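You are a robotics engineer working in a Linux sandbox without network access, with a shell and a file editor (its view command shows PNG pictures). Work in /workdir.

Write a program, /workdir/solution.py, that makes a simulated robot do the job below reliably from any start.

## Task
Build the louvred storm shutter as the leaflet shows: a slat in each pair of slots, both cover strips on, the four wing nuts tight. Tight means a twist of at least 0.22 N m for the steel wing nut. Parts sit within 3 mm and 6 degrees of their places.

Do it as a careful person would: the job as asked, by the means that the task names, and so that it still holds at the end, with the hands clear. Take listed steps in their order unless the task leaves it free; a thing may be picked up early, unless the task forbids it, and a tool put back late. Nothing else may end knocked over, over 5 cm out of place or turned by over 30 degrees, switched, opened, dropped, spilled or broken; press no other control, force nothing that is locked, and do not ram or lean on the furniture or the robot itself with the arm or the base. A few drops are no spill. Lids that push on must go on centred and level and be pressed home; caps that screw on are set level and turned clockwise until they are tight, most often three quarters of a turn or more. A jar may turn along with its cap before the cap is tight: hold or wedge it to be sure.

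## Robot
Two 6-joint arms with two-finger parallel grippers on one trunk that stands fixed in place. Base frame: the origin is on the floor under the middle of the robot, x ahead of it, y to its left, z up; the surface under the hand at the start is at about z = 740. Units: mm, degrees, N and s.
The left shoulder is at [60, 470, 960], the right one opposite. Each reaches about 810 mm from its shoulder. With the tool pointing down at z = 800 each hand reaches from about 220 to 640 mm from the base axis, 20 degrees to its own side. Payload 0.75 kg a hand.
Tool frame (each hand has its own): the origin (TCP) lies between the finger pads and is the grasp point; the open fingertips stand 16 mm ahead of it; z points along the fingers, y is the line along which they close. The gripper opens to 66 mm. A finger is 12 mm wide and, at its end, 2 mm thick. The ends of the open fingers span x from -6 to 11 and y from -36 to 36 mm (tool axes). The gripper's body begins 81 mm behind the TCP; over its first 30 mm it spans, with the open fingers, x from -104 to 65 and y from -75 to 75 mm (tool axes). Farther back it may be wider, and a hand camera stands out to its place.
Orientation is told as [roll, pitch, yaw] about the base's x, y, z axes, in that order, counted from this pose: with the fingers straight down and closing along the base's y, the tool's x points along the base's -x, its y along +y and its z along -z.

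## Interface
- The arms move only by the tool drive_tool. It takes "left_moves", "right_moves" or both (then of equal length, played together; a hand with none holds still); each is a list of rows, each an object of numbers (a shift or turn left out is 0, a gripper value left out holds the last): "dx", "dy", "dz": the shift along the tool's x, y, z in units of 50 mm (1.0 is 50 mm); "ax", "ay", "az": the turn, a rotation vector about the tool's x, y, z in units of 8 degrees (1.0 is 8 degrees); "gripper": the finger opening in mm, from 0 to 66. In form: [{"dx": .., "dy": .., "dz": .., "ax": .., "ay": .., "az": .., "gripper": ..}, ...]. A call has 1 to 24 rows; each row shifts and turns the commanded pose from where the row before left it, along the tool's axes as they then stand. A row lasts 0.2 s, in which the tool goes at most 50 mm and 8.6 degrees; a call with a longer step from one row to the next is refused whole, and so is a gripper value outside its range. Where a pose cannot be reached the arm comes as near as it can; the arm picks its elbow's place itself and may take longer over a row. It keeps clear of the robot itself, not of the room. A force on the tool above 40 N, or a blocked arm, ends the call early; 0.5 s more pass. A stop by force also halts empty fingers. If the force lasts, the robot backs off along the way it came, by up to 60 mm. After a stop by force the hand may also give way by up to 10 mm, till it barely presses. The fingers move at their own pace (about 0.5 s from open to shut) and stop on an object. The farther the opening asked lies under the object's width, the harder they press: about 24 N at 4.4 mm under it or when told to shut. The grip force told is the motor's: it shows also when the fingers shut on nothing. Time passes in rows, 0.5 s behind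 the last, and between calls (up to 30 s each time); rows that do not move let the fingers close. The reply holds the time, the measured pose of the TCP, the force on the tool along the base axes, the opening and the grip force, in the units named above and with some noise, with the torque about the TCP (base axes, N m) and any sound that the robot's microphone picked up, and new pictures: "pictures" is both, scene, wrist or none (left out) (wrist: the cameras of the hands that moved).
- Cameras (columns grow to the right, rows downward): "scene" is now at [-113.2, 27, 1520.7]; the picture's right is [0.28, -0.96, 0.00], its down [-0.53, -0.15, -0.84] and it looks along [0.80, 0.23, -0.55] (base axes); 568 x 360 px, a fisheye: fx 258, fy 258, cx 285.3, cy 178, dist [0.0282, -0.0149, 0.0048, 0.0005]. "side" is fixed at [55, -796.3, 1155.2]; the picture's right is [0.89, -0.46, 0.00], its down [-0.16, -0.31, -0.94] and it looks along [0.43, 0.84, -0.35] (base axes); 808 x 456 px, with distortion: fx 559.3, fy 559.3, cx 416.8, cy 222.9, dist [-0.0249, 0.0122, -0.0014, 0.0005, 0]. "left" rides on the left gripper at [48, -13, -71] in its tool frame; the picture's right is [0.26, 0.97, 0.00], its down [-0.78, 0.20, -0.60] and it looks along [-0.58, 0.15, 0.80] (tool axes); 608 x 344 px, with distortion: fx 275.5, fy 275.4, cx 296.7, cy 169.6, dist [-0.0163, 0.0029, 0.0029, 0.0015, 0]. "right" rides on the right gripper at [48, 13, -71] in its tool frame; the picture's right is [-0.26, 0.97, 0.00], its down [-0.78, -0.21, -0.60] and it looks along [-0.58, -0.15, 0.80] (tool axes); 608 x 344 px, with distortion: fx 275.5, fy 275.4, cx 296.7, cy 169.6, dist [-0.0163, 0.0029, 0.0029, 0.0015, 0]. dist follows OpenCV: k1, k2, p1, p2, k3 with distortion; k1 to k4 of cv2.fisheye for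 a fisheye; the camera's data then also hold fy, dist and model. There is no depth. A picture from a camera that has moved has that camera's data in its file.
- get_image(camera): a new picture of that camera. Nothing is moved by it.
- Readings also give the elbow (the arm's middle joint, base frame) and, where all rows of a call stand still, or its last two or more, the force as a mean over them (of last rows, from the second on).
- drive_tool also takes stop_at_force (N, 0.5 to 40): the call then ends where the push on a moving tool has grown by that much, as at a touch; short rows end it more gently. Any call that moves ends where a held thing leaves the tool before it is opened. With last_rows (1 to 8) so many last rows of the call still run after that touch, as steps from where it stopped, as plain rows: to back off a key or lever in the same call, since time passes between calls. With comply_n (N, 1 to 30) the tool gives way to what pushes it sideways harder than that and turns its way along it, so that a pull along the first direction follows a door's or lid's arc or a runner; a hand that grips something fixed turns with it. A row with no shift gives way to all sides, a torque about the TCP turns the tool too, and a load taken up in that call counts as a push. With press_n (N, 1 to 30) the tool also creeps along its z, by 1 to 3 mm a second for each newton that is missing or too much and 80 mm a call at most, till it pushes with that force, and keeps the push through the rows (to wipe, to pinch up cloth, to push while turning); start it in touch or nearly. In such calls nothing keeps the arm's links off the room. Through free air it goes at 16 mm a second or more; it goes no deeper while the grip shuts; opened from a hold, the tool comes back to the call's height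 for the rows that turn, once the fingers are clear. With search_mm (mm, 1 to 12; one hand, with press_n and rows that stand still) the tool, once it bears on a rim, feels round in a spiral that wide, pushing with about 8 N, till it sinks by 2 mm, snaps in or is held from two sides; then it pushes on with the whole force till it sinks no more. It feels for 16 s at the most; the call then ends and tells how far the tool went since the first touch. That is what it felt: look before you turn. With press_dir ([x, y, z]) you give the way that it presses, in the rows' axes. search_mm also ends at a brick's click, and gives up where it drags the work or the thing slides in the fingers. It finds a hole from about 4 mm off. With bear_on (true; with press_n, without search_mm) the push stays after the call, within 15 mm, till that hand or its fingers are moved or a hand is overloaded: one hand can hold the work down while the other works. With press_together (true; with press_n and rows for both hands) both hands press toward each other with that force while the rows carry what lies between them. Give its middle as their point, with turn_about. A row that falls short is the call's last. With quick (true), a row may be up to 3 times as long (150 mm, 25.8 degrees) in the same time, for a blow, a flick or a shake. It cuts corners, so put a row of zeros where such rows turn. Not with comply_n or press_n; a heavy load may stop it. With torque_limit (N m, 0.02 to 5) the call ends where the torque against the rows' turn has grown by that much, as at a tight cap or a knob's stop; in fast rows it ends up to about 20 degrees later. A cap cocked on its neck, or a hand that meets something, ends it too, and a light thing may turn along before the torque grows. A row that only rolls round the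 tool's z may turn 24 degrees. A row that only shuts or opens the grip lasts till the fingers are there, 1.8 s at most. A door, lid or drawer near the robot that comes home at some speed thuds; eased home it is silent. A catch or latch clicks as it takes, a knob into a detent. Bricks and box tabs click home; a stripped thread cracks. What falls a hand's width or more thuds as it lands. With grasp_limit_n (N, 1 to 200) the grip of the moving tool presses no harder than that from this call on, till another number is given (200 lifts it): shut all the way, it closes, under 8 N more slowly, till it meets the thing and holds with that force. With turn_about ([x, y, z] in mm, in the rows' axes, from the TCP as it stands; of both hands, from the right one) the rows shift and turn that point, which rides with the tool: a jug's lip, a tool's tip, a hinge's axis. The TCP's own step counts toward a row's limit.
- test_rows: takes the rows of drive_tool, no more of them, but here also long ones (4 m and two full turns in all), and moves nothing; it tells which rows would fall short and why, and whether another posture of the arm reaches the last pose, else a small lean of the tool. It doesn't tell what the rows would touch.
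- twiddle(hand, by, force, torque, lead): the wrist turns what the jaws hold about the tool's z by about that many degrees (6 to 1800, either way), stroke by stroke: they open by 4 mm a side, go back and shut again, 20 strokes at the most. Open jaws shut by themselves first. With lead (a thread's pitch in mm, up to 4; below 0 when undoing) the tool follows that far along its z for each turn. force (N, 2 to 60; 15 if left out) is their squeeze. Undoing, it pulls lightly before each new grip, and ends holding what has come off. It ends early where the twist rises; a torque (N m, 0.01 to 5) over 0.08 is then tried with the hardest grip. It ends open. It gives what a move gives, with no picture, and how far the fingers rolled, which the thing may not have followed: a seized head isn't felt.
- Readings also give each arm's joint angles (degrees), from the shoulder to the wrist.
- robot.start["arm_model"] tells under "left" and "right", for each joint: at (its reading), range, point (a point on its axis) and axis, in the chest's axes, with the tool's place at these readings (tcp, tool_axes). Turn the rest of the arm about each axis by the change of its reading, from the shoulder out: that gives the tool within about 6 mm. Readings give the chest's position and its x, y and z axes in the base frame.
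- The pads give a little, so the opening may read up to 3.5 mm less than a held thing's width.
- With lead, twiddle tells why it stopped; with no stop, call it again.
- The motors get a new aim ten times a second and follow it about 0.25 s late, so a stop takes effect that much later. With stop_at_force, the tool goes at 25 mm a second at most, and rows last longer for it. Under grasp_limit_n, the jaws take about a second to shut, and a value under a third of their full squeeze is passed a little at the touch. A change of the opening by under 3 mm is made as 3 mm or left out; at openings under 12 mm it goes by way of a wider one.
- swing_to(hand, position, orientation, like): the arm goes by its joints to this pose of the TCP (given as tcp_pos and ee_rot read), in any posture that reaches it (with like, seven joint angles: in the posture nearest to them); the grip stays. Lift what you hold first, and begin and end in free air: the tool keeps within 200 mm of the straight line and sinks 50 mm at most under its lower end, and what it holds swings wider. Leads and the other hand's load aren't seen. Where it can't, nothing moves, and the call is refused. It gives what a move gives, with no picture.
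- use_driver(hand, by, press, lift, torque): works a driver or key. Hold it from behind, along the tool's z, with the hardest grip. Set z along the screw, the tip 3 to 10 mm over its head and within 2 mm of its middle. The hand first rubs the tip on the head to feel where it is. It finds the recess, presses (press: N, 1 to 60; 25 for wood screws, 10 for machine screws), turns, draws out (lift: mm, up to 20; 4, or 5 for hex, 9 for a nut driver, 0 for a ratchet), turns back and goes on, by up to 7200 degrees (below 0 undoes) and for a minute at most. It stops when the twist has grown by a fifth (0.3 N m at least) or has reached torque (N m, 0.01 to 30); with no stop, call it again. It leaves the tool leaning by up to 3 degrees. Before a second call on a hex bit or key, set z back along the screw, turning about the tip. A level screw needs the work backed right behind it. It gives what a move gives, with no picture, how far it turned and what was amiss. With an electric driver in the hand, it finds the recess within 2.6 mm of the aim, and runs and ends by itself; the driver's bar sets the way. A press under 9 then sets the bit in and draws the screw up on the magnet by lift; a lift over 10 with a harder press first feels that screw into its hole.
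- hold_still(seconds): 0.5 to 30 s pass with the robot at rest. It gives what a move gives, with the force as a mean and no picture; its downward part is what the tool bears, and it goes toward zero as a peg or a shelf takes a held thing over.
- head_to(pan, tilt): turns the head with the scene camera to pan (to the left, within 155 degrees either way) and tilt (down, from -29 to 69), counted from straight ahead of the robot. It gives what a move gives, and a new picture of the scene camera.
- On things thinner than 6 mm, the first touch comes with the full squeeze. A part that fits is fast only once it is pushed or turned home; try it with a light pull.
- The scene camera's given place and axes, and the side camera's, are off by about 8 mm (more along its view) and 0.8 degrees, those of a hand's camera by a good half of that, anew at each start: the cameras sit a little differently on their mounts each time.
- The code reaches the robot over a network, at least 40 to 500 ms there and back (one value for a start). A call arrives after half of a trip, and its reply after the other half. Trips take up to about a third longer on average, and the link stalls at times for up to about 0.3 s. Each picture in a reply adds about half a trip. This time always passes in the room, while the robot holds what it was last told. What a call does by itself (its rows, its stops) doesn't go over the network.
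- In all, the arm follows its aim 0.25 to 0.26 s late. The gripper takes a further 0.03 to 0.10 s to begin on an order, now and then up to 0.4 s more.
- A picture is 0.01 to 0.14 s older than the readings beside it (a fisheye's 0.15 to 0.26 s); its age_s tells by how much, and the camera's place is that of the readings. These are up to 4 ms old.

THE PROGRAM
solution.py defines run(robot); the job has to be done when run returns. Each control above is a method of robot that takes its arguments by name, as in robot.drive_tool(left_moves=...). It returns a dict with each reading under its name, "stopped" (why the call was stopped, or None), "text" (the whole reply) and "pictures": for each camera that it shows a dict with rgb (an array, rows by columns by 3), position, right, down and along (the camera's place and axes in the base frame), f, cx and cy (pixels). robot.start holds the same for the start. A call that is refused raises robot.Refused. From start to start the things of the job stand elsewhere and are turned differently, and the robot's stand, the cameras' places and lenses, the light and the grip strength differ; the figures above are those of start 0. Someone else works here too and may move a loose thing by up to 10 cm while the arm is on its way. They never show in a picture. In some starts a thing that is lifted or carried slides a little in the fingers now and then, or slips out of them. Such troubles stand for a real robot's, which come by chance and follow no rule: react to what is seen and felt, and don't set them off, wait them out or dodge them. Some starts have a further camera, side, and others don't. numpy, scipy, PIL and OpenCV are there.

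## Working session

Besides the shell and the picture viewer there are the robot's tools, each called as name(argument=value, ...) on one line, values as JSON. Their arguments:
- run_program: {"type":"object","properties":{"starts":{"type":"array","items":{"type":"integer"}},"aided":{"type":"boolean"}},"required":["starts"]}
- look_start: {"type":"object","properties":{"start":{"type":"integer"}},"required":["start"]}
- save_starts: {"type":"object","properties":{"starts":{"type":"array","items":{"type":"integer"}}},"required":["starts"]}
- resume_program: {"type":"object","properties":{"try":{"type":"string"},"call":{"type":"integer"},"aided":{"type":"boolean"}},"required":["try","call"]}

Start 0 reads:
time: 0.0
left_tcp_pos: [359.9, 359.0, 1032.8]
left_ee_rot: [0.3, 0.9, 0.0]
left_contact_force: [0.2, 0.3, -0.6]
left_moment: [0.01, 0.01, 0.0]
left_opening: 66.0
left_grip_force: 0.0
left_joint angles: [20.3, -6.6, 0.0, 102.8, 0.0, 84.8, 20.2]
left_elbow: [83.0, 460.9, 1264.9]
right_tcp_pos: [350.6, -9.5, 961.8]
right_ee_rot: [-1.2, 0.7, 0.5]
right_contact_force: [0.4, -0.3, 0.6]
right_moment: [0.01, 0.01, -0.01]
right_opening: 66.0
right_grip_force: 0.2
right_joint angles: [57.7, 43.8, 0.0, 41.2, 0.0, 96.4, 57.2]
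right_elbow: [194.1, -258.0, 1135.1]
chest position: [-0.1, -0.0, 960.0]
chest axes: [[1.0, -0.0002, 0.0], [0.0002, 1.0, 0.0], [0.0, 0.0, 1.0]]
head pan, tilt: [16.1, 33.4]
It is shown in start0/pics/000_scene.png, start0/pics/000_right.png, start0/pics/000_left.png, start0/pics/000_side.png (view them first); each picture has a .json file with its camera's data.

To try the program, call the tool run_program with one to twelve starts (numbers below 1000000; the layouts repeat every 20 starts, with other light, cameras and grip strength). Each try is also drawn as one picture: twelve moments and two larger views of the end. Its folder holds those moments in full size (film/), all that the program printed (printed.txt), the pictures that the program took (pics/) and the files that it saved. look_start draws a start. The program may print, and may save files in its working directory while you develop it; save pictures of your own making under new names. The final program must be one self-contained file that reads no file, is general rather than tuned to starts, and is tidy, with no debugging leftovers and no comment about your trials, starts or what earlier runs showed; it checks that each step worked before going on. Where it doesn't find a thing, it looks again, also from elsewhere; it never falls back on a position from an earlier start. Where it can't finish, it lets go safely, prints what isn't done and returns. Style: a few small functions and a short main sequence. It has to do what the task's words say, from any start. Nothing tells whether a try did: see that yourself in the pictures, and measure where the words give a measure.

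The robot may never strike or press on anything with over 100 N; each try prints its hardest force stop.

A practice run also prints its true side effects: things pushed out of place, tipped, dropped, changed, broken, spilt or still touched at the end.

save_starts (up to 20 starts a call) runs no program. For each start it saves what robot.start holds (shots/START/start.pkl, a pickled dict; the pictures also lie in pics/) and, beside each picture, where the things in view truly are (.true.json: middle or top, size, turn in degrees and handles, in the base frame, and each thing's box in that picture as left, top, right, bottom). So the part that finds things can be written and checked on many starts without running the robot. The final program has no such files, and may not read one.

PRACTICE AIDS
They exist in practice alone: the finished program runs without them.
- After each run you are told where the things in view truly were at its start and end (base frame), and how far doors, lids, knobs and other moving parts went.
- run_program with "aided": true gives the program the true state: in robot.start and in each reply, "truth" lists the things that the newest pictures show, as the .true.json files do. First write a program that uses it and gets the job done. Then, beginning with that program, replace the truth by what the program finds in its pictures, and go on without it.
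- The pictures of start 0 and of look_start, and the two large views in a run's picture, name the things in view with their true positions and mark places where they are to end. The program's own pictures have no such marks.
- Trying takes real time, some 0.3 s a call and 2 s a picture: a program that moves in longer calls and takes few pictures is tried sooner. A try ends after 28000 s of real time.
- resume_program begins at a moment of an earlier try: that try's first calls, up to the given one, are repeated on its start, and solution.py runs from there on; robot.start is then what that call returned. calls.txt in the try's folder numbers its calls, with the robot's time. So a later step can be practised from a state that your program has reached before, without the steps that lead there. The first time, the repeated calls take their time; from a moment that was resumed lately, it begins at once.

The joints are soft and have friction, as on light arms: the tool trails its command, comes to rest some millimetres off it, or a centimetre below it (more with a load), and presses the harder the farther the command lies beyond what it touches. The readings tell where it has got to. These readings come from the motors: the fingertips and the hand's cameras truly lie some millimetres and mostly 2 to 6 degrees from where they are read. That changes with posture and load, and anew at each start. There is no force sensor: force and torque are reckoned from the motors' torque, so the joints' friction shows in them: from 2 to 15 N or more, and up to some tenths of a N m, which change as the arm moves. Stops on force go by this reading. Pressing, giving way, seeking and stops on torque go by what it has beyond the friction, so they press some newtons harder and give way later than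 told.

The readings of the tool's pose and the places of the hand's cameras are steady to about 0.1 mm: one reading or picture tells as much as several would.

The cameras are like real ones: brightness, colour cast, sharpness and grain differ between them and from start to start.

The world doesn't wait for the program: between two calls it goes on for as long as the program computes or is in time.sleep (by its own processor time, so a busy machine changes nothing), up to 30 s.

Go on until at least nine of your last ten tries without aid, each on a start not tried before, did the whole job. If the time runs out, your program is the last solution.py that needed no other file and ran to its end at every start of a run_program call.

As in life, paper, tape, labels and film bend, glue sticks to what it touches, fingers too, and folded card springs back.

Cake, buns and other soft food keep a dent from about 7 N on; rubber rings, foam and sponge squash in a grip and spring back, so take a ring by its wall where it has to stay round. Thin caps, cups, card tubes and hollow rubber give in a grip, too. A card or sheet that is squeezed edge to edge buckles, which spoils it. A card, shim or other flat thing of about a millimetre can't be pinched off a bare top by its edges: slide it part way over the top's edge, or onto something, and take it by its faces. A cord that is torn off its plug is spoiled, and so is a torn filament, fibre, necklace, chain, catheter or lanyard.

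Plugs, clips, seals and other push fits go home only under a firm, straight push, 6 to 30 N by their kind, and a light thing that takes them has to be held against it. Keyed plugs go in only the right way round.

```bash
cd /workdir; ls -laR . | head -50; for f in start0/pics/*.json; do echo $f; cat $f; echo; done; nproc; python3 -V; pip list 2>/dev/null
```

```text
.:
total 16
drwxr-xr-x  4 agent agent 4096 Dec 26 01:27 .
drwxr-xr-x 22 root  root  4096 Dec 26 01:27 ..
drwxr-xr-x  2 agent agent 4096 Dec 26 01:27 pics
drwxr-xr-x  3 agent agent 4096 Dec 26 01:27 start0

./pics:
total 8
drwxr-xr-x 2 agent agent 4096 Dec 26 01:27 .
drwxr-xr-x 4 agent agent 4096 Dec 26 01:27 ..

./start0:
total 12
drwxr-xr-x 3 agent agent 4096 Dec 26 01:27 .
drwxr-xr-x 4 agent agent 4096 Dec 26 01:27 ..
drwxr-xr-x 2 agent agent 4096 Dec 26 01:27 pics

./start0/pics:
total 1404
drwxr-xr-x 2 agent agent   4096 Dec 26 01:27 .
drwxr-xr-x 3 agent agent   4096 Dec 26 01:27 ..
-rw-r--r-- 1 agent agent    273 Jan  1  1970 000_left.json
-rw-r--r-- 1 agent agent 318852 Jan  1  1970 000_left.png
-rw-r--r-- 1 agent agent    274 Jan  1  1970 000_right.json
-rw-r--r-- 1 agent agent 286193 Jan  1  1970 000_right.png
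-rw-r--r-- 1 agent agent    268 Jan  1  1970 000_scene.json
-rw-r--r-- 1 agent agent 305939 Jan  1  1970 000_scene.png
-rw-r--r-- 1 agent agent    274 Jan  1  1970 000_side.json
-rw-r--r-- 1 agent agent 497515 Jan  1  1970 000_side.png
start0/pics/000_left.json
{"position": [313.8, 346.5, 1104.0], "right": [-0.254, 0.9671, 0.0071], "down": [0.7848, 0.2017, 0.5861], "along": [0.5654, 0.1545, -0.8103], "f": 275.5, "cx": 296.7, "cy": 169.6, "fy": 275.4, "dist": [-0.0163, 0.0029, 0.0029, 0.0015, 0], "model": "radial", "age_s": 0.036}
start0/pics/000_right.json
{"position": [302.8, 3.7, 1032.6], "right": [0.2485, 0.9684, -0.0249], "down": [0.7847, -0.1862, 0.5913], "along": [0.5679, -0.1664, -0.8061], "f": 275.5, "cx": 296.7, "cy": 169.6, "fy": 275.4, "dist": [-0.0163, 0.0029, 0.0029, 0.0015, 0], "model": "radial", "age_s": 0.042}
start0/pics/000_scene.json
{"position": [-113.2, 27.0, 1520.7], "right": [0.2766, -0.961, 0.0], "down": [-0.5286, -0.1521, -0.8352], "along": [0.8026, 0.231, -0.55], "f": 258.0, "cx": 285.3, "cy": 178.0, "fy": 258.0, "dist": [0.0282, -0.0149, 0.0048, 0.0005], "model": "fisheye", "age_s": 0.177}
start0/pics/000_side.json
{"position": [55.0, -796.3, 1155.2], "right": [0.8904, -0.4552, 0.0], "down": [-0.1578, -0.3086, -0.938], "along": [0.4269, 0.8352, -0.3466], "f": 559.3, "cx": 416.8, "cy": 222.9, "fy": 559.3, "dist": [-0.0249, 0.0122, -0.0014, 0.0005, 0], "model": "radial", "age_s": 0.065}
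2
Python 3.13.15
```

View /workdir/start0/pics/000_scene.png

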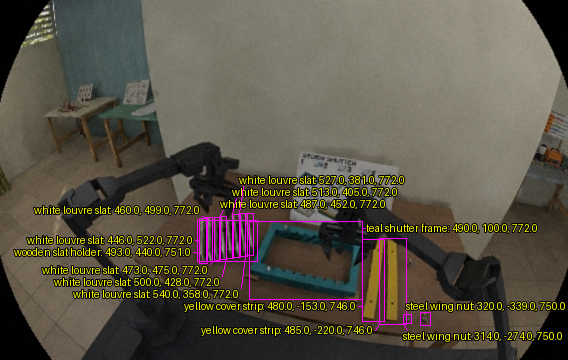

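View /workdir/start0/pics/000_right.png

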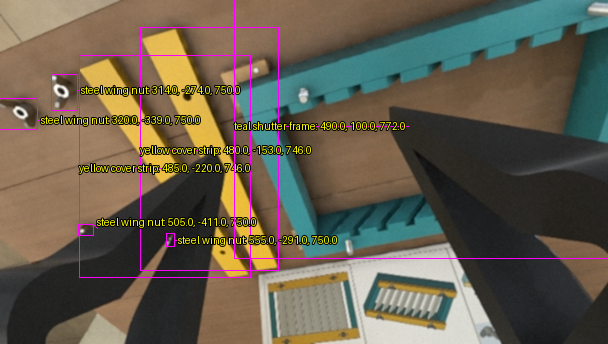

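View /workdir/start0/pics/000_left.png

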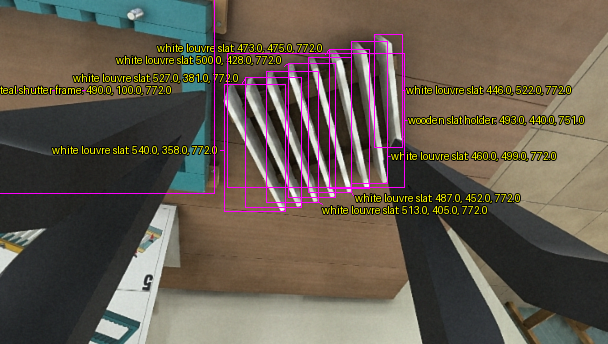

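View /workdir/start0/pics/000_side.png

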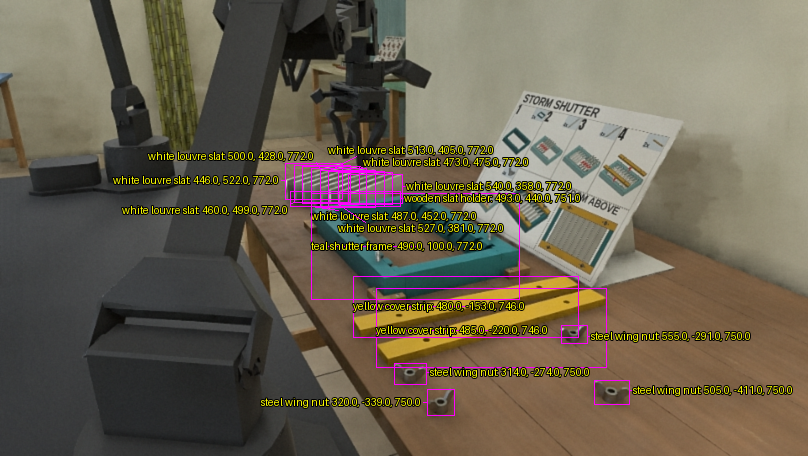

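save_starts(starts=[0,1,2,3,4,5,6,7,8,9,10,11,12,13,14,15,16,17,18,19])

```text
shots/0: start.pkl, pics/000_scene.true.json, pics/000_right.true.json, pics/000_left.true.json, pics/000_side.true.json
shots/1: start.pkl, pics/000_scene.true.json, pics/000_right.true.json, pics/000_left.true.json, pics/000_side.true.json
shots/2: start.pkl, pics/000_scene.true.json, pics/000_right.true.json, pics/000_left.true.json, pics/000_side.true.json
shots/3: start.pkl, pics/000_scene.true.json, pics/000_right.true.json, pics/000_left.true.json, pics/000_side.true.json
shots/4: start.pkl, pics/000_scene.true.json, pics/000_right.true.json, pics/000_left.true.json, pics/000_side.true.json
shots/5: start.pkl, pics/000_scene.true.json, pics/000_right.true.json, pics/000_left.true.json, pics/000_side.true.json
shots/6: start.pkl, pics/000_scene.true.json, pics/000_right.true.json, pics/000_left.true.json, pics/000_side.true.json
shots/7: start.pkl, pics/000_scene.true.json, pics/000_right.true.json, pics/000_left.true.json, pics/000_side.true.json
shots/8: start.pkl, pics/000_scene.true.json, pics/000_right.true.json, pics/000_left.true.json, pics/000_side.true.json
shots/9: start.pkl, pics/000_scene.true.json, pics/000_right.true.json, pics/000_left.true.json, pics/000_side.true.json
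shots/10: start.pkl, pics/000_scene.true.json, pics/000_right.true.json, pics/000_left.true.json, pics/000_side.true.json
shots/11: start.pkl, pics/000_scene.true.json, pics/000_right.true.json, pics/000_left.true.json, pics/000_side.true.json
shots/12: start.pkl, pics/000_scene.true.json, pics/000_right.true.json, pics/000_left.true.json, pics/000_side.true.json
shots/13: start.pkl, pics/000_scene.true.json, pics/000_right.true.json, pics/000_left.true.json, pics/000_side.true.json
shots/14: start.pkl, pics/000_scene.true.json, pics/000_right.true.json, pics/000_left.true.json, pics/000_side.true.json
shots/15: start.pkl, pics/000_scene.true.json, pics/000_right.true.json, pics/000_left.true.json, pics/000_side.true.json
shots/16: start.pkl, pics/000_scene.true.json, pics/000_right.true.json, pics/000_left.true.json, pics/000_side.true.json
shots/17: start.pkl, pics/000_scene.true.json, pics/000_right.true.json, pics/000_left.true.json, pics/000_side.true.json
shots/18: start.pkl, pics/000_scene.true.json, pics/000_right.true.json, pics/000_left.true.json, pics/000_side.true.json
shots/19: start.pkl, pics/000_scene.true.json, pics/000_right.true.json, pics/000_left.true.json, pics/000_side.true.json
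```

```bash
cd /workdir; ls -la shots/0 shots/0/pics; python3 -c "
import pickle, numpy as np
s=pickle.load(open('shots/0/start.pkl','rb'))
for k,v in s.items():
    if k=='pictures':
        for c,p in v.items():
            print(c,{a:(b.shape if hasattr(b,'shape') and a=='rgb' else b) for a,b in p.items()})
    else: print(k,':',v)
"; cat shots/0/pics/000_scene.true.json; python3 -c "import cv2,scipy,numpy,PIL;print(cv2.__version__,scipy.__version__,numpy.__version__,PIL.__version__)"; python3 -c "import matplotlib"; free -g
```

```text
shots/0:
total 2924
drwxr-xr-x  3 agent agent    4096 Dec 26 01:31 .
drwxr-xr-x 22 agent agent    4096 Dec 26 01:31 ..
drwxr-xr-x  2 agent agent    4096 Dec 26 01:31 pics
-rw-r--r--  1 agent agent 2979178 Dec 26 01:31 start.pkl

shots/0/pics:
total 1416
drwxr-xr-x 2 agent agent   4096 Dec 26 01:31 .
drwxr-xr-x 3 agent agent   4096 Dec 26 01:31 ..
-rw-r--r-- 1 agent agent    273 Jan  1  1970 000_left.json
-rw-r--r-- 1 agent agent 317141 Jan  1  1970 000_left.png
-rw-r--r-- 1 agent agent   2659 Jan  1  1970 000_left.true.json
-rw-r--r-- 1 agent agent    274 Jan  1  1970 000_right.json
-rw-r--r-- 1 agent agent 289130 Jan  1  1970 000_right.png
-rw-r--r-- 1 agent agent   2571 Jan  1  1970 000_right.true.json
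-rw-r--r-- 1 agent agent    268 Jan  1  1970 000_scene.json
-rw-r--r-- 1 agent agent 301924 Jan  1  1970 000_scene.png
-rw-r--r-- 1 agent agent   2785 Jan  1  1970 000_scene.true.json
-rw-r--r-- 1 agent agent    274 Jan  1  1970 000_side.json
-rw-r--r-- 1 agent agent 493448 Jan  1  1970 000_side.png
-rw-r--r-- 1 agent agent   2843 Jan  1  1970 000_side.true.json
stopped : None
text : time: 0.0
left_tcp_pos: [359.9, 359.0, 1032.8]
left_ee_rot: [0.3, 0.9, 0.0]
left_contact_force: [0.2, 0.3, -0.6]
left_moment: [0.01, 0.01, 0.0]
left_opening: 66.0
left_grip_force: 0.0
left_joint angles: [20.3, -6.6, 0.0, 102.8, 0.0, 84.8, 20.2]
left_elbow: [83.0, 460.9, 1264.9]
right_tcp_pos: [350.6, -9.5, 961.8]
right_ee_rot: [-1.2, 0.7, 0.5]
right_contact_force: [0.4, -0.3, 0.6]
right_moment: [0.01, 0.01, -0.01]
right_opening: 66.0
right_grip_force: 0.2
right_joint angles: [57.7, 43.8, 0.0, 41.2, 0.0, 96.4, 57.2]
right_elbow: [194.1, -258.0, 1135.1]
chest position: [-0.1, -0.0, 960.0]
chest axes: [[1.0, -0.0002, 0.0], [0.0002, 1.0, 0.0], [0.0, 0.0, 1.0]]
head pan, tilt: [16.1, 33.4]
time : 0.0
left_tcp_pos : [359.9, 359.0, 1032.8]
left_ee_rot : [0.3, 0.9, 0.0]
left_contact_force : [0.2, 0.3, -0.6]
left_moment : [0.01, 0.01, 0.0]
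left_opening : 66.0
left_grip_force : 0.0
left_joint angles : [20.3, -6.6, 0.0, 102.8, 0.0, 84.8, 20.2]
left_elbow : [83.0, 460.9, 1264.9]
right_tcp_pos : [350.6, -9.5, 961.8]
right_ee_rot : [-1.2, 0.7, 0.5]
right_contact_force : [0.4, -0.3, 0.6]
right_moment : [0.01, 0.01, -0.01]
right_opening : 66.0
right_grip_force : 0.2
right_joint angles : [57.7, 43.8, 0.0, 41.2, 0.0, 96.4, 57.2]
right_elbow : [194.1, -258.0, 1135.1]
chest position : [-0.1, -0.0, 960.0]
chest axes : [[1.0, -0.0002, 0.0], [0.0002, 1.0, 0.0], [0.0, 0.0, 1.0]]
head pan, tilt : [16.1, 33.4]
scene {'position': array([-113.2,   27. , 1520.7]), 'right': array([ 0.2766, -0.961 ,  0.    ]), 'down': array([-0.5286, -0.1521, -0.8352]), 'along': array([ 0.8026,  0.231 , -0.55  ]), 'f': 258.0, 'cx': 285.3, 'cy': 178.0, 'fy': 258.0, 'dist': array([ 0.0282, -0.0149,  0.0048,  0.0005]), 'model': 'fisheye', 'age_s': 0.177, 'rgb': (360, 568, 3)}
right {'position': array([ 302.8,    3.7, 1032.6]), 'right': array([ 0.2485,  0.9684, -0.0249]), 'down': array([ 0.7847, -0.1862,  0.5913]), 'along': array([ 0.5679, -0.1664, -0.8061]), 'f': 275.5, 'cx': 296.7, 'cy': 169.6, 'fy': 275.4, 'dist': array([-0.0163,  0.0029,  0.0029,  0.0015,  0.    ]), 'model': 'radial', 'age_s': 0.042, 'rgb': (344, 608, 3)}
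left {'position': array([ 313.8,  346.5, 1104. ]), 'right': array([-0.254 ,  0.9671,  0.0071]), 'down': array([0.7848, 0.2017, 0.5861]), 'along': array([ 0.5654,  0.1545, -0.8103]), 'f': 275.5, 'cx': 296.7, 'cy': 169.6, 'fy': 275.4, 'dist': array([-0.0163,  0.0029,  0.0029,  0.0015,  0.    ]), 'model': 'radial', 'age_s': 0.036, 'rgb': (344, 608, 3)}
side {'position': array([  55. , -796.3, 1155.2]), 'right': array([ 0.8904, -0.4552,  0.    ]), 'down': array([-0.1578, -0.3086, -0.938 ]), 'along': array([ 0.4269,  0.8352, -0.3466]), 'f': 559.3, 'cx': 416.8, 'cy': 222.9, 'fy': 559.3, 'dist': array([-0.0249,  0.0122, -0.0014,  0.0005,  0.    ]), 'model': 'radial', 'age_s': 0.065, 'rgb': (456, 808, 3)}
arm_model : {'left': {'at': [20.3, -6.59, 0.0, 102.8, -0.01, 84.75, 20.22], 'range': [[-175.0, 175.0], [-104.0, 70.0], [0.0, 0.0], [2.0, 178.0], [-175.0, 175.0], [-105.0, 126.0], [-175.0, 175.0]], 'point': [[60.0, 470.0, -48.0], [60.0, 470.0, 0.0], [60.0, 470.0, 0.0], [83.2, 461.4, 304.9], [269.7, 392.5, 283.2], [362.9, 358.0, 272.4], [361.3, 358.6, 167.7]], 'axis': [[0.0, 0.0, -1.0], [0.3469, 0.9379, 0.0], [0.0, 0.0, 0.0], [0.3469, 0.9379, 0.0], [-0.9324, 0.3448, 0.1081], [0.3469, 0.9379, 0.0003], [0.0156, -0.0061, 0.9999]], 'slides': [False, False, False, False, False, False, False], 'tcp': [359.9, 359.2, 72.7], 'tool_axes': [[-0.9999, 0.0005, 0.0148], [0.0006, 1.0, 0.006], [-0.0148, 0.0061, -0.9999]]}, 'right': {'at': [57.73, 43.78, 0.0, 41.24, 0.04, 96.38, 57.17], 'range': [[-175.0, 175.0], [-104.0, 70.0], [0.0, 0.0], [2.0, 178.0], [-175.0, 175.0], [-105.0, 126.0], [-175.0, 175.0]], 'point': [[60.0, -470.0, -48.1], [60.0, -470.0, 0.0], [60.0, -470.0, 0.0], [193.8, -258.1, 175.4], [300.2, -89.7, 192.8], [353.4, -5.4, 201.4], [351.9, -7.6, 96.7]], 'axis': [[0.0, 0.0, 1.0], [-0.8455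, 0.5339, 0.0], [0.0, 0.0, 0.0], [-0.8455, 0.5339, 0.0], [0.5319, 0.8423, 0.0868], [-0.8456, 0.5339, 0.0008], [-0.0137, -0.0202, -0.9997]], 'slides': [False, False, False, False, False, False, False], 'tcp': [350.7, -9.5, 1.8], 'tool_axes': [[-0.9999, -0.0089, 0.0131], [-0.0091, 0.9998, -0.0201], [-0.0129, -0.0202, -0.9997]]}}
{"time_s": 0.0, "things": [{"name": "white louvre slat", "centre": [446.0, 522.0, 772.0], "size": [7.0, 198.0, 48.0], "yaw": -60.0, "tilt": 0, "foot_top_z": [748.0, 796.0], "box": [199, 218, 207, 263]}, {"name": "white louvre slat", "centre": [460.0, 499.0, 772.0], "size": [7.0, 198.0, 48.0], "yaw": -60.0, "tilt": 0, "foot_top_z": [748.0, 796.0], "box": [206, 217, 212, 261]}, {"name": "white louvre slat", "centre": [473.0, 475.0, 772.0], "size": [7.0, 198.0, 48.0], "yaw": -60.0, "tilt": 0, "foot_top_z": [748.0, 796.0], "box": [214, 217, 219, 260]}, {"name": "white louvre slat", "centre": [487.0, 452.0, 772.0], "size": [7.0, 198.0, 48.0], "yaw": -60.0, "tilt": 0, "foot_top_z": [748.0, 796.0], "box": [220, 216, 226, 259]}, {"name": "white louvre slat", "centre": [500.0, 428.0, 772.0], "size": [7.0, 198.0, 48.0], "yaw": -60.0, "tilt": 0, "foot_top_z": [748.0, 796.0], "box": [226, 220, 233, 258]}, {"name": "white louvre slat", "centre": [513.0, 405.0, 772.0], "size": [7.0, 198.0, 48.0], "yaw": -60.0, "tilt": 0, "foot_top_z": [748.0, 796.0], "box": [232, 214, 240, 257]}, {"name": "white louvre slat", "centre": [527.0, 381.0, 772.0], "size": [7.0, 198.0, 48.0], "yaw": -60.0, "tilt": 0, "foot_top_z": [748.0, 796.0], "box": [239, 213, 247, 256]}, {"name": "white louvre slat", "centre": [540.0, 358.0, 772.0], "size": [7.0, 198.0, 48.0], "yaw": -60.0, "tilt": 0, "foot_top_z": [748.0, 796.0], "box": [245, 213, 253, 255]}, {"name": "yellow cover strip", "centre":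 [480.0, -153.0, 746.0], "size": [368.0, 36.0, 12.0], "yaw": -4.0, "tilt": 0, "foot_top_z": [740.0, 752.0], "box": [362, 239, 384, 321]}, {"name": "yellow cover strip", "centre": [485.0, -220.0, 746.0], "size": [368.0, 36.0, 12.0], "yaw": 0.0, "tilt": 0, "foot_top_z": [740.0, 752.0], "box": [379, 238, 406, 324]}, {"name": "steel wing nut", "centre": [555.0, -291.0, 750.0], "size": [38.0, 18.0, 20.0], "yaw": -10.0, "tilt": 0, "foot_top_z": [740.0, 760.0]}, {"name": "steel wing nut", "centre": [505.0, -411.0, 750.0], "size": [38.0, 18.0, 20.0], "yaw": 129.0, "tilt": 0, "foot_top_z": [740.0, 760.0]}, {"name": "steel wing nut", "centre": [320.0, -339.0, 750.0], "size": [38.0, 18.0, 20.0], "yaw": 15.0, "tilt": 0, "foot_top_z": [740.0, 760.0], "box": [420, 312, 430, 325]}, {"name": "steel wing nut", "centre": [314.0, -274.0, 750.0], "size": [38.0, 18.0, 20.0], "yaw": 142.0, "tilt": 0, "foot_top_z": [740.0, 760.0], "box": [403, 314, 411, 323]}, {"name": "teal shutter frame", "centre": [490.0, 100.0, 772.0], "size": [368.0, 252.0, 64.0], "yaw": -90.0, "tilt": 0, "foot_top_z": [740.0, 804.0], "box": [249, 221, 362, 299]}, {"name": "wooden slat holder", "centre": [493.0, 440.0, 751.0], "size": [224.0, 150.0, 22.0], "yaw": -60.0, "tilt": 0, "foot_top_z": [740.0, 762.0], "box": [197, 220, 257, 261]}]}4.12.0 1.16.1 2.3.5 12.3.0
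               total        used        free      shared  buff/cache   available
Mem:               3           0           3           0           0           3
Swap:              0           0           0Traceback (most recent call last):
  File "<string>", line 1, in <module>
    import matplotlib
ModuleNotFoundError: No module named 'matplotlib'
```

```bash
cd /workdir; mkdir -p v; cat > ls_starts.py <<'E'
import pickle, json, glob, numpy as np, cv2
for i in range(20):
    s=pickle.load(open(f'shots/{i}/start.pkl','rb'))
    th={}
    for f in glob.glob(f'shots/{i}/pics/*.true.json'):
        for t in json.load(open(f))['things']:
            th[(t['name'],tuple(t['centre']))]=t
    print('---',i,list(s['pictures']),s['left_tcp_pos'],s['right_tcp_pos'],s['head pan, tilt'],s['chest position'])
    sl=[t for t in th.values() if 'louvre' in t['name']]
    print('  slats',len(sl),sl[0]['size'],sl[0]['yaw'],sl[0]['foot_top_z'])
    for t in th.values():
        if 'louvre' not in t['name']: print('  ',t['name'],t['centre'],t['size'],t['yaw'],t['tilt'])
E
python3 ls_starts.py; python3 -c "
import pickle,cv2,numpy as np
ims=[pickle.load(open(f'shots/{i}/start.pkl','rb'))['pictures']['scene']['rgb'] for i in range(20)]
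for k in range(2):
  rows=[np.hstack(ims[k*9+r*3:k*9+r*3+3]) for r in range(3)]
  cv2.imwrite(f'v/scenes{k}.png',np.vstack(rows)[:,:,::-1])
s=pickle.load(open('shots/0/start.pkl','rb'))['pictures']
cv2.imwrite('v/side0.png',cv2.resize(s['side']['rgb'][70:430,280:720],None,fx=3.5,fy=3.5,interpolation=cv2.INTER_CUBIC)[:,:,::-1])
"
```

```text
--- 0 ['scene', 'right', 'left', 'side'] [359.9, 359.0, 1032.8] [350.6, -9.5, 961.8] [16.1, 33.4] [-0.1, -0.0, 960.0]
  slats 8 [7.0, 198.0, 48.0] -60.0 [748.0, 796.0]
   yellow cover strip [480.0, -153.0, 746.0] [368.0, 36.0, 12.0] -4.0 0
   yellow cover strip [485.0, -220.0, 746.0] [368.0, 36.0, 12.0] 0.0 0
   steel wing nut [555.0, -291.0, 750.0] [38.0, 18.0, 20.0] -10.0 0
   steel wing nut [505.0, -411.0, 750.0] [38.0, 18.0, 20.0] 129.0 0
   steel wing nut [320.0, -339.0, 750.0] [38.0, 18.0, 20.0] 15.0 0
   steel wing nut [314.0, -274.0, 750.0] [38.0, 18.0, 20.0] 142.0 0
   teal shutter frame [490.0, 100.0, 772.0] [368.0, 252.0, 64.0] -90.0 0
   wooden slat holder [493.0, 440.0, 751.0] [224.0, 150.0, 22.0] -60.0 0
--- 1 ['scene', 'right', 'left', 'side'] [361.2, 347.0, 1051.1] [349.1, -36.7, 1006.8] [28.6, 61.5] [-0.0, -0.2, 960.0]
  slats 8 [7.0, 198.0, 48.0] -58.0 [748.0, 796.0]
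   yellow cover strip [447.0, -149.0, 746.0] [368.0, 36.0, 12.0] 1.0 0
   yellow cover strip [502.0, -238.0, 746.0] [368.0, 36.0, 12.0] 0.0 0
   steel wing nut [452.0, -303.0, 750.0] [38.0, 18.0, 20.0] -101.0 0
   steel wing nut [283.0, -219.0, 750.0] [38.0, 18.0, 20.0] 73.0 0
   steel wing nut [592.0, -311.0, 750.0] [38.0, 18.0, 20.0] -173.0 0
   steel wing nut [239.0, -243.0, 750.0] [38.0, 18.0, 20.0] 99.0 0
   teal shutter frame [440.0, 100.0, 772.0] [368.0, 252.0, 64.0] -90.0 0
   wooden slat holder [493.0, 483.0, 751.0] [224.0, 150.0, 22.0] -58.0 0
--- 2 ['scene', 'right', 'left', 'side'] [383.6, 164.0, 963.7] [259.4, -128.4, 1093.5] [-16.1, 64.6] [0.1, -0.2, 959.9]
  slats 8 [7.0, 198.0, 48.0] -101.0 [748.0, 796.0]
   yellow cover strip [535.0, -300.0, 746.0] [368.0, 36.0, 12.0] 0.0 0
   yellow cover strip [514.0, -362.0, 746.0] [368.0, 36.0, 12.0] 2.0 0
   steel wing nut [621.0, -447.0, 750.0] [38.0, 18.0, 20.0] 29.0 0
   steel wing nut [483.0, -260.0, 750.0] [38.0, 18.0, 20.0] -178.0 0
   steel wing nut [508.0, -580.0, 750.0] [38.0, 18.0, 20.0] 113.0 0
   steel wing nut [553.0, -462.0, 750.0] [38.0, 18.0, 20.0] -67.0 0
   wooden slat holder [490.0, 314.0, 751.0] [224.0, 150.0, 22.0] -101.0 0
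   teal shutter frame [540.0, -50.0, 772.0] [368.0, 252.0, 64.0] -90.0 0
--- 3 ['scene', 'right', 'left', 'side'] [342.2, 240.4, 1068.9] [342.9, -79.6, 963.2] [5.3, 33.7] [0.2, -0.1, 959.9]
  slats 8 [7.0, 198.0, 48.0] -98.0 [748.0, 796.0]
   yellow cover strip [419.0, -199.0, 746.0] [368.0, 36.0, 12.0] 4.0 0
   yellow cover strip [433.0, -278.0, 746.0] [368.0, 36.0, 12.0] 2.0 0
   steel wing nut [309.0, -433.0, 750.0] [38.0, 18.0, 20.0] 30.0 0
   steel wing nut [425.0, -369.0, 750.0] [38.0, 18.0, 20.0] 56.0 0
   steel wing nut [560.0, -363.0, 750.0] [38.0, 18.0, 20.0] -101.0 0
   steel wing nut [333.0, -371.0, 750.0] [38.0, 18.0, 20.0] 129.0 0
   teal shutter frame [440.0, 50.0, 772.0] [368.0, 252.0, 64.0] -90.0 0
   wooden slat holder [385.0, 411.0, 751.0] [224.0, 150.0, 22.0] -98.0 0
--- 4 ['scene', 'right', 'left', 'side'] [335.2, 250.0, 1053.3] [285.6, -37.5, 1035.4] [11.0, 53.0] [-0.1, 0.0, 960.1]
  slats 8 [7.0, 198.0, 48.0] -80.0 [748.0, 796.0]
   yellow cover strip [393.0, -199.0, 746.0] [368.0, 36.0, 12.0] -5.0 0
   yellow cover strip [474.0, -282.0, 746.0] [368.0, 36.0, 12.0] 3.0 0
   steel wing nut [509.0, -443.0, 750.0] [38.0, 18.0, 20.0] -49.0 0
   steel wing nut [475.0, -368.0, 750.0] [38.0, 18.0, 20.0] 113.0 0
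   steel wing nut [227.0, -375.0, 750.0] [38.0, 18.0, 20.0] -100.0 0
   steel wing nut [223.0, -282.0, 750.0] [38.0, 18.0, 20.0] -170.0 0
   teal shutter frame [390.0, 50.0, 772.0] [368.0, 252.0, 64.0] -90.0 0
   wooden slat holder [381.0, 413.0, 751.0] [224.0, 150.0, 22.0] -80.0 0
--- 5 ['scene', 'right', 'left', 'side'] [331.0, 124.5, 1027.4] [326.0, -134.4, 1005.0] [-14.7, 42.5] [0.2, -0.1, 960.1]
  slats 8 [7.0, 198.0, 48.0] -57.0 [748.0, 796.0]
   yellow cover strip [432.0, -304.0, 746.0] [368.0, 36.0, 12.0] -2.0 0
   yellow cover strip [430.0, -364.0, 746.0] [368.0, 36.0, 12.0] 1.0 0
   steel wing nut [471.0, -546.0, 750.0] [38.0, 18.0, 20.0] -161.0 0
   steel wing nut [643.0, -537.0, 750.0] [38.0, 18.0, 20.0] 0.0 0
   steel wing nut [384.0, -468.0, 750.0] [38.0, 18.0, 20.0] 32.0 0
   steel wing nut [297.0, -440.0, 750.0] [38.0, 18.0, 20.0] -106.0 0
   teal shutter frame [440.0, -50.0, 772.0] [368.0, 252.0, 64.0] -90.0 0
   wooden slat holder [491.0, 290.0, 751.0] [224.0, 150.0, 22.0] -57.0 0
--- 6 ['scene', 'right', 'left', 'side'] [385.9, 219.8, 1012.4] [270.1, -102.0, 1073.4] [-24.1, 35.6] [0.1, -0.2, 960.1]
  slats 8 [7.0, 198.0, 48.0] -105.0 [748.0, 796.0]
   yellow cover strip [611.0, -352.0, 746.0] [368.0, 36.0, 12.0] -2.0 0
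   yellow cover strip [496.0, -417.0, 746.0] [368.0, 36.0, 12.0] -2.0 0
   steel wing nut [505.0, -615.0, 750.0] [38.0, 18.0, 20.0] -119.0 0
   steel wing nut [596.0, -594.0, 750.0] [38.0, 18.0, 20.0] -130.0 0
   steel wing nut [314.0, -195.0, 750.0] [38.0, 18.0, 20.0] -140.0 0
   steel wing nut [750.0, -461.0, 750.0] [38.0, 18.0, 20.0] -81.0 0
   wooden slat holder [553.0, 276.0, 751.0] [224.0, 150.0, 22.0] -105.0 0
   teal shutter frame [490.0, -100.0, 772.0] [368.0, 252.0, 64.0] -90.0 0
--- 7 ['scene', 'right', 'left', 'side'] [345.8, 67.4, 963.1] [353.7, -222.1, 1042.6] [-29.2, 64.8] [0.2, 0.0, 960.0]
  slats 8 [7.0, 198.0, 48.0] -87.0 [748.0, 796.0]
   yellow cover strip [440.0, -364.0, 746.0] [368.0, 36.0, 12.0] 0.0 0
   yellow cover strip [515.0, -461.0, 746.0] [368.0, 36.0, 12.0] 3.0 0
   steel wing nut [330.0, -555.0, 750.0] [38.0, 18.0, 20.0] -17.0 0
   steel wing nut [397.0, -574.0, 750.0] [38.0, 18.0, 20.0] 180.0 0
   steel wing nut [502.0, -557.0, 750.0] [38.0, 18.0, 20.0] 144.0 0
   steel wing nut [615.0, -552.0, 750.0] [38.0, 18.0, 20.0] -14.0 0
   teal shutter frame [440.0, -100.0, 772.0] [368.0, 252.0, 64.0] -90.0 0
   wooden slat holder [500.0, 236.0, 751.0] [224.0, 150.0, 22.0] -87.0 0
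--- 8 ['scene', 'right', 'left', 'side'] [393.6, 239.8, 1004.4] [337.5, -102.3, 1029.0] [1.7, 68.8] [-0.1, 0.1, 960.1]
  slats 8 [7.0, 198.0, 48.0] -64.0 [748.0, 796.0]
   yellow cover strip [559.0, -438.0, 746.0] [368.0, 36.0, 12.0] 4.0 0
   yellow cover strip [450.0, -371.0, 746.0] [368.0, 36.0, 12.0] 1.0 0
   steel wing nut [415.0, -293.0, 750.0] [38.0, 18.0, 20.0] -159.0 0
   steel wing nut [298.0, -540.0, 750.0] [38.0, 18.0, 20.0] 62.0 0
   steel wing nut [288.0, -463.0, 750.0] [38.0, 18.0, 20.0] 111.0 0
   steel wing nut [410.0, -544.0, 750.0] [38.0, 18.0, 20.0] 46.0 0
   wooden slat holder [406.0, 315.0, 751.0] [224.0, 150.0, 22.0] -64.0 0
   teal shutter frame [440.0, -50.0, 772.0] [368.0, 252.0, 64.0] -90.0 0
--- 9 ['scene', 'right', 'left', 'side'] [357.7, 381.6, 1017.9] [287.2, -15.9, 1035.8] [23.3, 64.5] [0.0, 0.1, 960.0]
  slats 8 [7.0, 198.0, 48.0] -90.0 [748.0, 796.0]
   yellow cover strip [504.0, -155.0, 746.0] [368.0, 36.0, 12.0] -3.0 0
   yellow cover strip [501.0, -221.0, 746.0] [368.0, 36.0, 12.0] 0.0 0
   steel wing nut [592.0, -378.0, 750.0] [38.0, 18.0, 20.0] 121.0 0
   steel wing nut [432.0, -272.0, 750.0] [38.0, 18.0, 20.0] 7.0 0
   steel wing nut [508.0, -280.0, 750.0] [38.0, 18.0, 20.0] -124.0 0
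   steel wing nut [397.0, -322.0, 750.0] [38.0, 18.0, 20.0] 39.0 0
   wooden slat holder [415.0, 464.0, 751.0] [224.0, 150.0, 22.0] -90.0 0
   teal shutter frame [490.0, 100.0, 772.0] [368.0, 252.0, 64.0] -90.0 0
--- 10 ['scene', 'right', 'left', 'side'] [462.1, 378.1, 1003.6] [345.1, -68.5, 996.2] [-10.0, 39.7] [-0.1, -0.1, 960.0]
  slats 8 [7.0, 198.0, 48.0] -53.0 [748.0, 796.0]
   yellow cover strip [485.0, -199.0, 746.0] [368.0, 36.0, 12.0] -2.0 0
   yellow cover strip [524.0, -264.0, 746.0] [368.0, 36.0, 12.0] -1.0 0
   steel wing nut [658.0, -382.0, 750.0] [38.0, 18.0, 20.0] -87.0 0
   steel wing nut [476.0, -382.0, 750.0] [38.0, 18.0, 20.0] 65.0 0
   steel wing nut [356.0, -448.0, 750.0] [38.0, 18.0, 20.0] -49.0 0
   steel wing nut [433.0, -456.0, 750.0] [38.0, 18.0, 20.0] -126.0 0
   wooden slat holder [475.0, 396.0, 751.0] [224.0, 150.0, 22.0] -53.0 0
   teal shutter frame [490.0, 50.0, 772.0] [368.0, 252.0, 64.0] -90.0 0
--- 11 ['scene', 'right', 'left', 'side'] [331.8, 121.0, 992.8] [333.5, -115.1, 1030.9] [-19.1, 68.8] [-0.0, 0.0, 959.9]
  slats 8 [7.0, 198.0, 48.0] -80.0 [748.0, 796.0]
   yellow cover strip [485.0, -300.0, 746.0] [368.0, 36.0, 12.0] 0.0 0
   yellow cover strip [614.0, -363.0, 746.0] [368.0, 36.0, 12.0] 3.0 0
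   steel wing nut [468.0, -578.0, 750.0] [38.0, 18.0, 20.0] -152.0 0
   steel wing nut [523.0, -504.0, 750.0] [38.0, 18.0, 20.0] 73.0 0
   steel wing nut [389.0, -436.0, 750.0] [38.0, 18.0, 20.0] 31.0 0
   teal shutter frame [490.0, -50.0, 772.0] [368.0, 252.0, 64.0] -90.0 0
   wooden slat holder [394.0, 312.0, 751.0] [224.0, 150.0, 22.0] -80.0 0
--- 12 ['scene', 'right', 'left', 'side'] [337.9, 245.8, 1025.6] [340.0, -92.8, 1016.1] [4.0, 57.5] [0.0, -0.1, 960.1]
  slats 8 [7.0, 198.0, 48.0] -69.0 [748.0, 796.0]
   yellow cover strip [441.0, -261.0, 746.0] [368.0, 36.0, 12.0] -2.0 0
   yellow cover strip [460.0, -338.0, 746.0] [368.0, 36.0, 12.0] 0.0 0
   steel wing nut [450.0, -413.0, 750.0] [38.0, 18.0, 20.0] -172.0 0
   steel wing nut [364.0, -489.0, 750.0] [38.0, 18.0, 20.0] 137.0 0
   steel wing nut [703.0, -303.0, 750.0] [38.0, 18.0, 20.0] 25.0 0
   steel wing nut [365.0, -400.0, 750.0] [38.0, 18.0, 20.0] 57.0 0
   teal shutter frame [440.0, 0.0, 772.0] [368.0, 252.0, 64.0] -90.0 0
   wooden slat holder [489.0, 355.0, 751.0] [224.0, 150.0, 22.0] -69.0 0
--- 13 ['scene', 'right', 'left', 'side'] [351.8, 226.0, 1033.3] [325.9, -137.3, 1049.0] [2.4, 33.8] [0.1, -0.0, 959.8]
  slats 8 [7.0, 198.0, 48.0] -84.0 [748.0, 796.0]
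   yellow cover strip [418.0, -298.0, 746.0] [368.0, 36.0, 12.0] 2.0 0
   yellow cover strip [473.0, -384.0, 746.0] [368.0, 36.0, 12.0] 6.0 0
   steel wing nut [591.0, -473.0, 750.0] [38.0, 18.0, 20.0] 139.0 0
   steel wing nut [244.0, -96.0, 750.0] [38.0, 18.0, 20.0] -76.0 0
   steel wing nut [251.0, -398.0, 750.0] [38.0, 18.0, 20.0] -26.0 0
   steel wing nut [599.0, -163.0, 750.0] [38.0, 18.0, 20.0] -113.0 0
   wooden slat holder [365.0, 311.0, 751.0] [224.0, 150.0, 22.0] -84.0 0
   teal shutter frame [440.0, -50.0, 772.0] [368.0, 252.0, 64.0] -90.0 0
--- 14 ['scene', 'right', 'left', 'side'] [400.3, 374.6, 1009.3] [350.6, -18.0, 961.4] [19.9, 61.0] [-0.1, -0.1, 960.0]
  slats 8 [7.0, 198.0, 48.0] -113.0 [748.0, 796.0]
   yellow cover strip [541.0, -210.0, 746.0] [368.0, 36.0, 12.0] 1.0 0
   yellow cover strip [485.0, -270.0, 746.0] [368.0, 36.0, 12.0] 0.0 0
   steel wing nut [432.0, -363.0, 750.0] [38.0, 18.0, 20.0] 169.0 0
   steel wing nut [424.0, -439.0, 750.0] [38.0, 18.0, 20.0] 64.0 0
   steel wing nut [528.0, -320.0, 750.0] [38.0, 18.0, 20.0] -169.0 0
   steel wing nut [765.0, -312.0, 750.0] [38.0, 18.0, 20.0] -132.0 0
   teal shutter frame [490.0, 50.0, 772.0] [368.0, 252.0, 64.0] -90.0 0
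   wooden slat holder [455.0, 431.0, 751.0] [224.0, 150.0, 22.0] -113.0 0
--- 15 ['scene', 'right', 'left', 'side'] [374.9, 183.5, 1005.3] [314.9, -162.0, 1039.6] [-15.6, 47.4] [0.1, -0.1, 960.2]
  slats 8 [7.0, 198.0, 48.0] -101.0 [748.0, 796.0]
   yellow cover strip [449.0, -304.0, 746.0] [368.0, 36.0, 12.0] -2.0 0
   yellow cover strip [422.0, -377.0, 746.0] [368.0, 36.0, 12.0] 3.0 0
   steel wing nut [284.0, -484.0, 750.0] [38.0, 18.0, 20.0] -103.0 0
   steel wing nut [609.0, -464.0, 750.0] [38.0, 18.0, 20.0] 148.0 0
   steel wing nut [461.0, -567.0, 750.0] [38.0, 18.0, 20.0] -16.0 0
   steel wing nut [561.0, -174.0, 750.0] [38.0, 18.0, 20.0] -94.0 0
   wooden slat holder [306.0, 325.0, 751.0] [224.0, 150.0, 22.0] -101.0 0
   teal shutter frame [390.0, -50.0, 772.0] [368.0, 252.0, 64.0] -90.0 0
--- 16 ['scene', 'right', 'left', 'side'] [327.3, 133.6, 1009.2] [277.6, -78.1, 1054.0] [-20.7, 52.1] [0.1, -0.2, 960.1]
  slats 8 [7.0, 198.0, 48.0] -78.0 [748.0, 796.0]
   yellow cover strip [487.0, -305.0, 746.0] [368.0, 36.0, 12.0] 4.0 0
   yellow cover strip [385.0, -370.0, 746.0] [368.0, 36.0, 12.0] 0.0 0
   steel wing nut [631.0, -451.0, 750.0] [38.0, 18.0, 20.0] 168.0 0
   steel wing nut [370.0, -457.0, 750.0] [38.0, 18.0, 20.0] -32.0 0
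   steel wing nut [251.0, -312.0, 750.0] [38.0, 18.0, 20.0] -105.0 0
   steel wing nut [260.0, -472.0, 750.0] [38.0, 18.0, 20.0] -155.0 0
   teal shutter frame [390.0, -50.0, 772.0] [368.0, 252.0, 64.0] -90.0 0
   wooden slat holder [444.0, 293.0, 751.0] [224.0, 150.0, 22.0] -78.0 0
--- 17 ['scene', 'right', 'left', 'side'] [361.7, 426.0, 1058.7] [350.4, -25.0, 961.7] [-6.7, 53.4] [-0.0, 0.0, 960.2]
  slats 8 [7.0, 198.0, 48.0] -123.0 [748.0, 796.0]
   yellow cover strip [382.0, -166.0, 746.0] [368.0, 36.0, 12.0] 1.0 0
   yellow cover strip [371.0, -238.0, 746.0] [368.0, 36.0, 12.0] -1.0 0
   steel wing nut [614.0, -229.0, 750.0] [38.0, 18.0, 20.0] -19.0 0
   steel wing nut [579.0, -411.0, 750.0] [38.0, 18.0, 20.0] 155.0 0
   steel wing nut [596.0, -296.0, 750.0] [38.0, 18.0, 20.0] -27.0 0
   steel wing nut [271.0, -379.0, 750.0] [38.0, 18.0, 20.0] 12.0 0
   teal shutter frame [390.0, 100.0, 772.0] [368.0, 252.0, 64.0] -90.0 0
   wooden slat holder [400.0, 479.0, 751.0] [224.0, 150.0, 22.0] -123.0 0
--- 18 ['scene', 'right', 'left', 'side'] [340.4, 95.5, 1012.2] [321.3, -146.5, 1043.3] [-15.3, 45.6] [-0.1, 0.1, 960.2]
  slats 8 [7.0, 198.0, 48.0] -95.0 [748.0, 796.0]
   yellow cover strip [366.0, -285.0, 746.0] [368.0, 36.0, 12.0] 0.0 0
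   yellow cover strip [409.0, -518.0, 746.0] [368.0, 36.0, 12.0] 0.0 0
   steel wing nut [381.0, -342.0, 750.0] [38.0, 18.0, 20.0] 112.0 0
   steel wing nut [648.0, -335.0, 750.0] [38.0, 18.0, 20.0] 103.0 0
   steel wing nut [296.0, -445.0, 750.0] [38.0, 18.0, 20.0] 162.0 0
   steel wing nut [637.0, -254.0, 750.0] [38.0, 18.0, 20.0] -164.0 0
   teal shutter frame [390.0, -50.0, 772.0] [368.0, 252.0, 64.0] -90.0 0
   wooden slat holder [321.0, 277.0, 751.0] [224.0, 150.0, 22.0] -95.0 0
--- 19 ['scene', 'right', 'left', 'side'] [358.1, 215.9, 1017.1] [340.6, -90.6, 1026.5] [-2.6, 49.7] [0.3, 0.1, 959.9]
  slats 8 [7.0, 198.0, 48.0] -60.0 [748.0, 796.0]
   yellow cover strip [426.0, -405.0, 746.0] [368.0, 36.0, 12.0] 88.0 0
   yellow cover strip [703.0, -288.0, 746.0] [368.0, 36.0, 12.0] -172.0 0
   steel wing nut [598.0, -372.0, 750.0] [38.0, 18.0, 20.0] -88.0 0
   steel wing nut [363.0, -446.0, 750.0] [38.0, 18.0, 20.0] 107.0 0
   steel wing nut [515.0, -369.0, 750.0] [38.0, 18.0, 20.0] 144.0 0
   steel wing nut [651.0, -446.0, 750.0] [38.0, 18.0, 20.0] -28.0 0
   teal shutter frame [540.0, 50.0, 772.0] [368.0, 252.0, 64.0] -90.0 0
   wooden slat holder [523.0, 433.0, 751.0] [224.0, 150.0, 22.0] -60.0 0
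```

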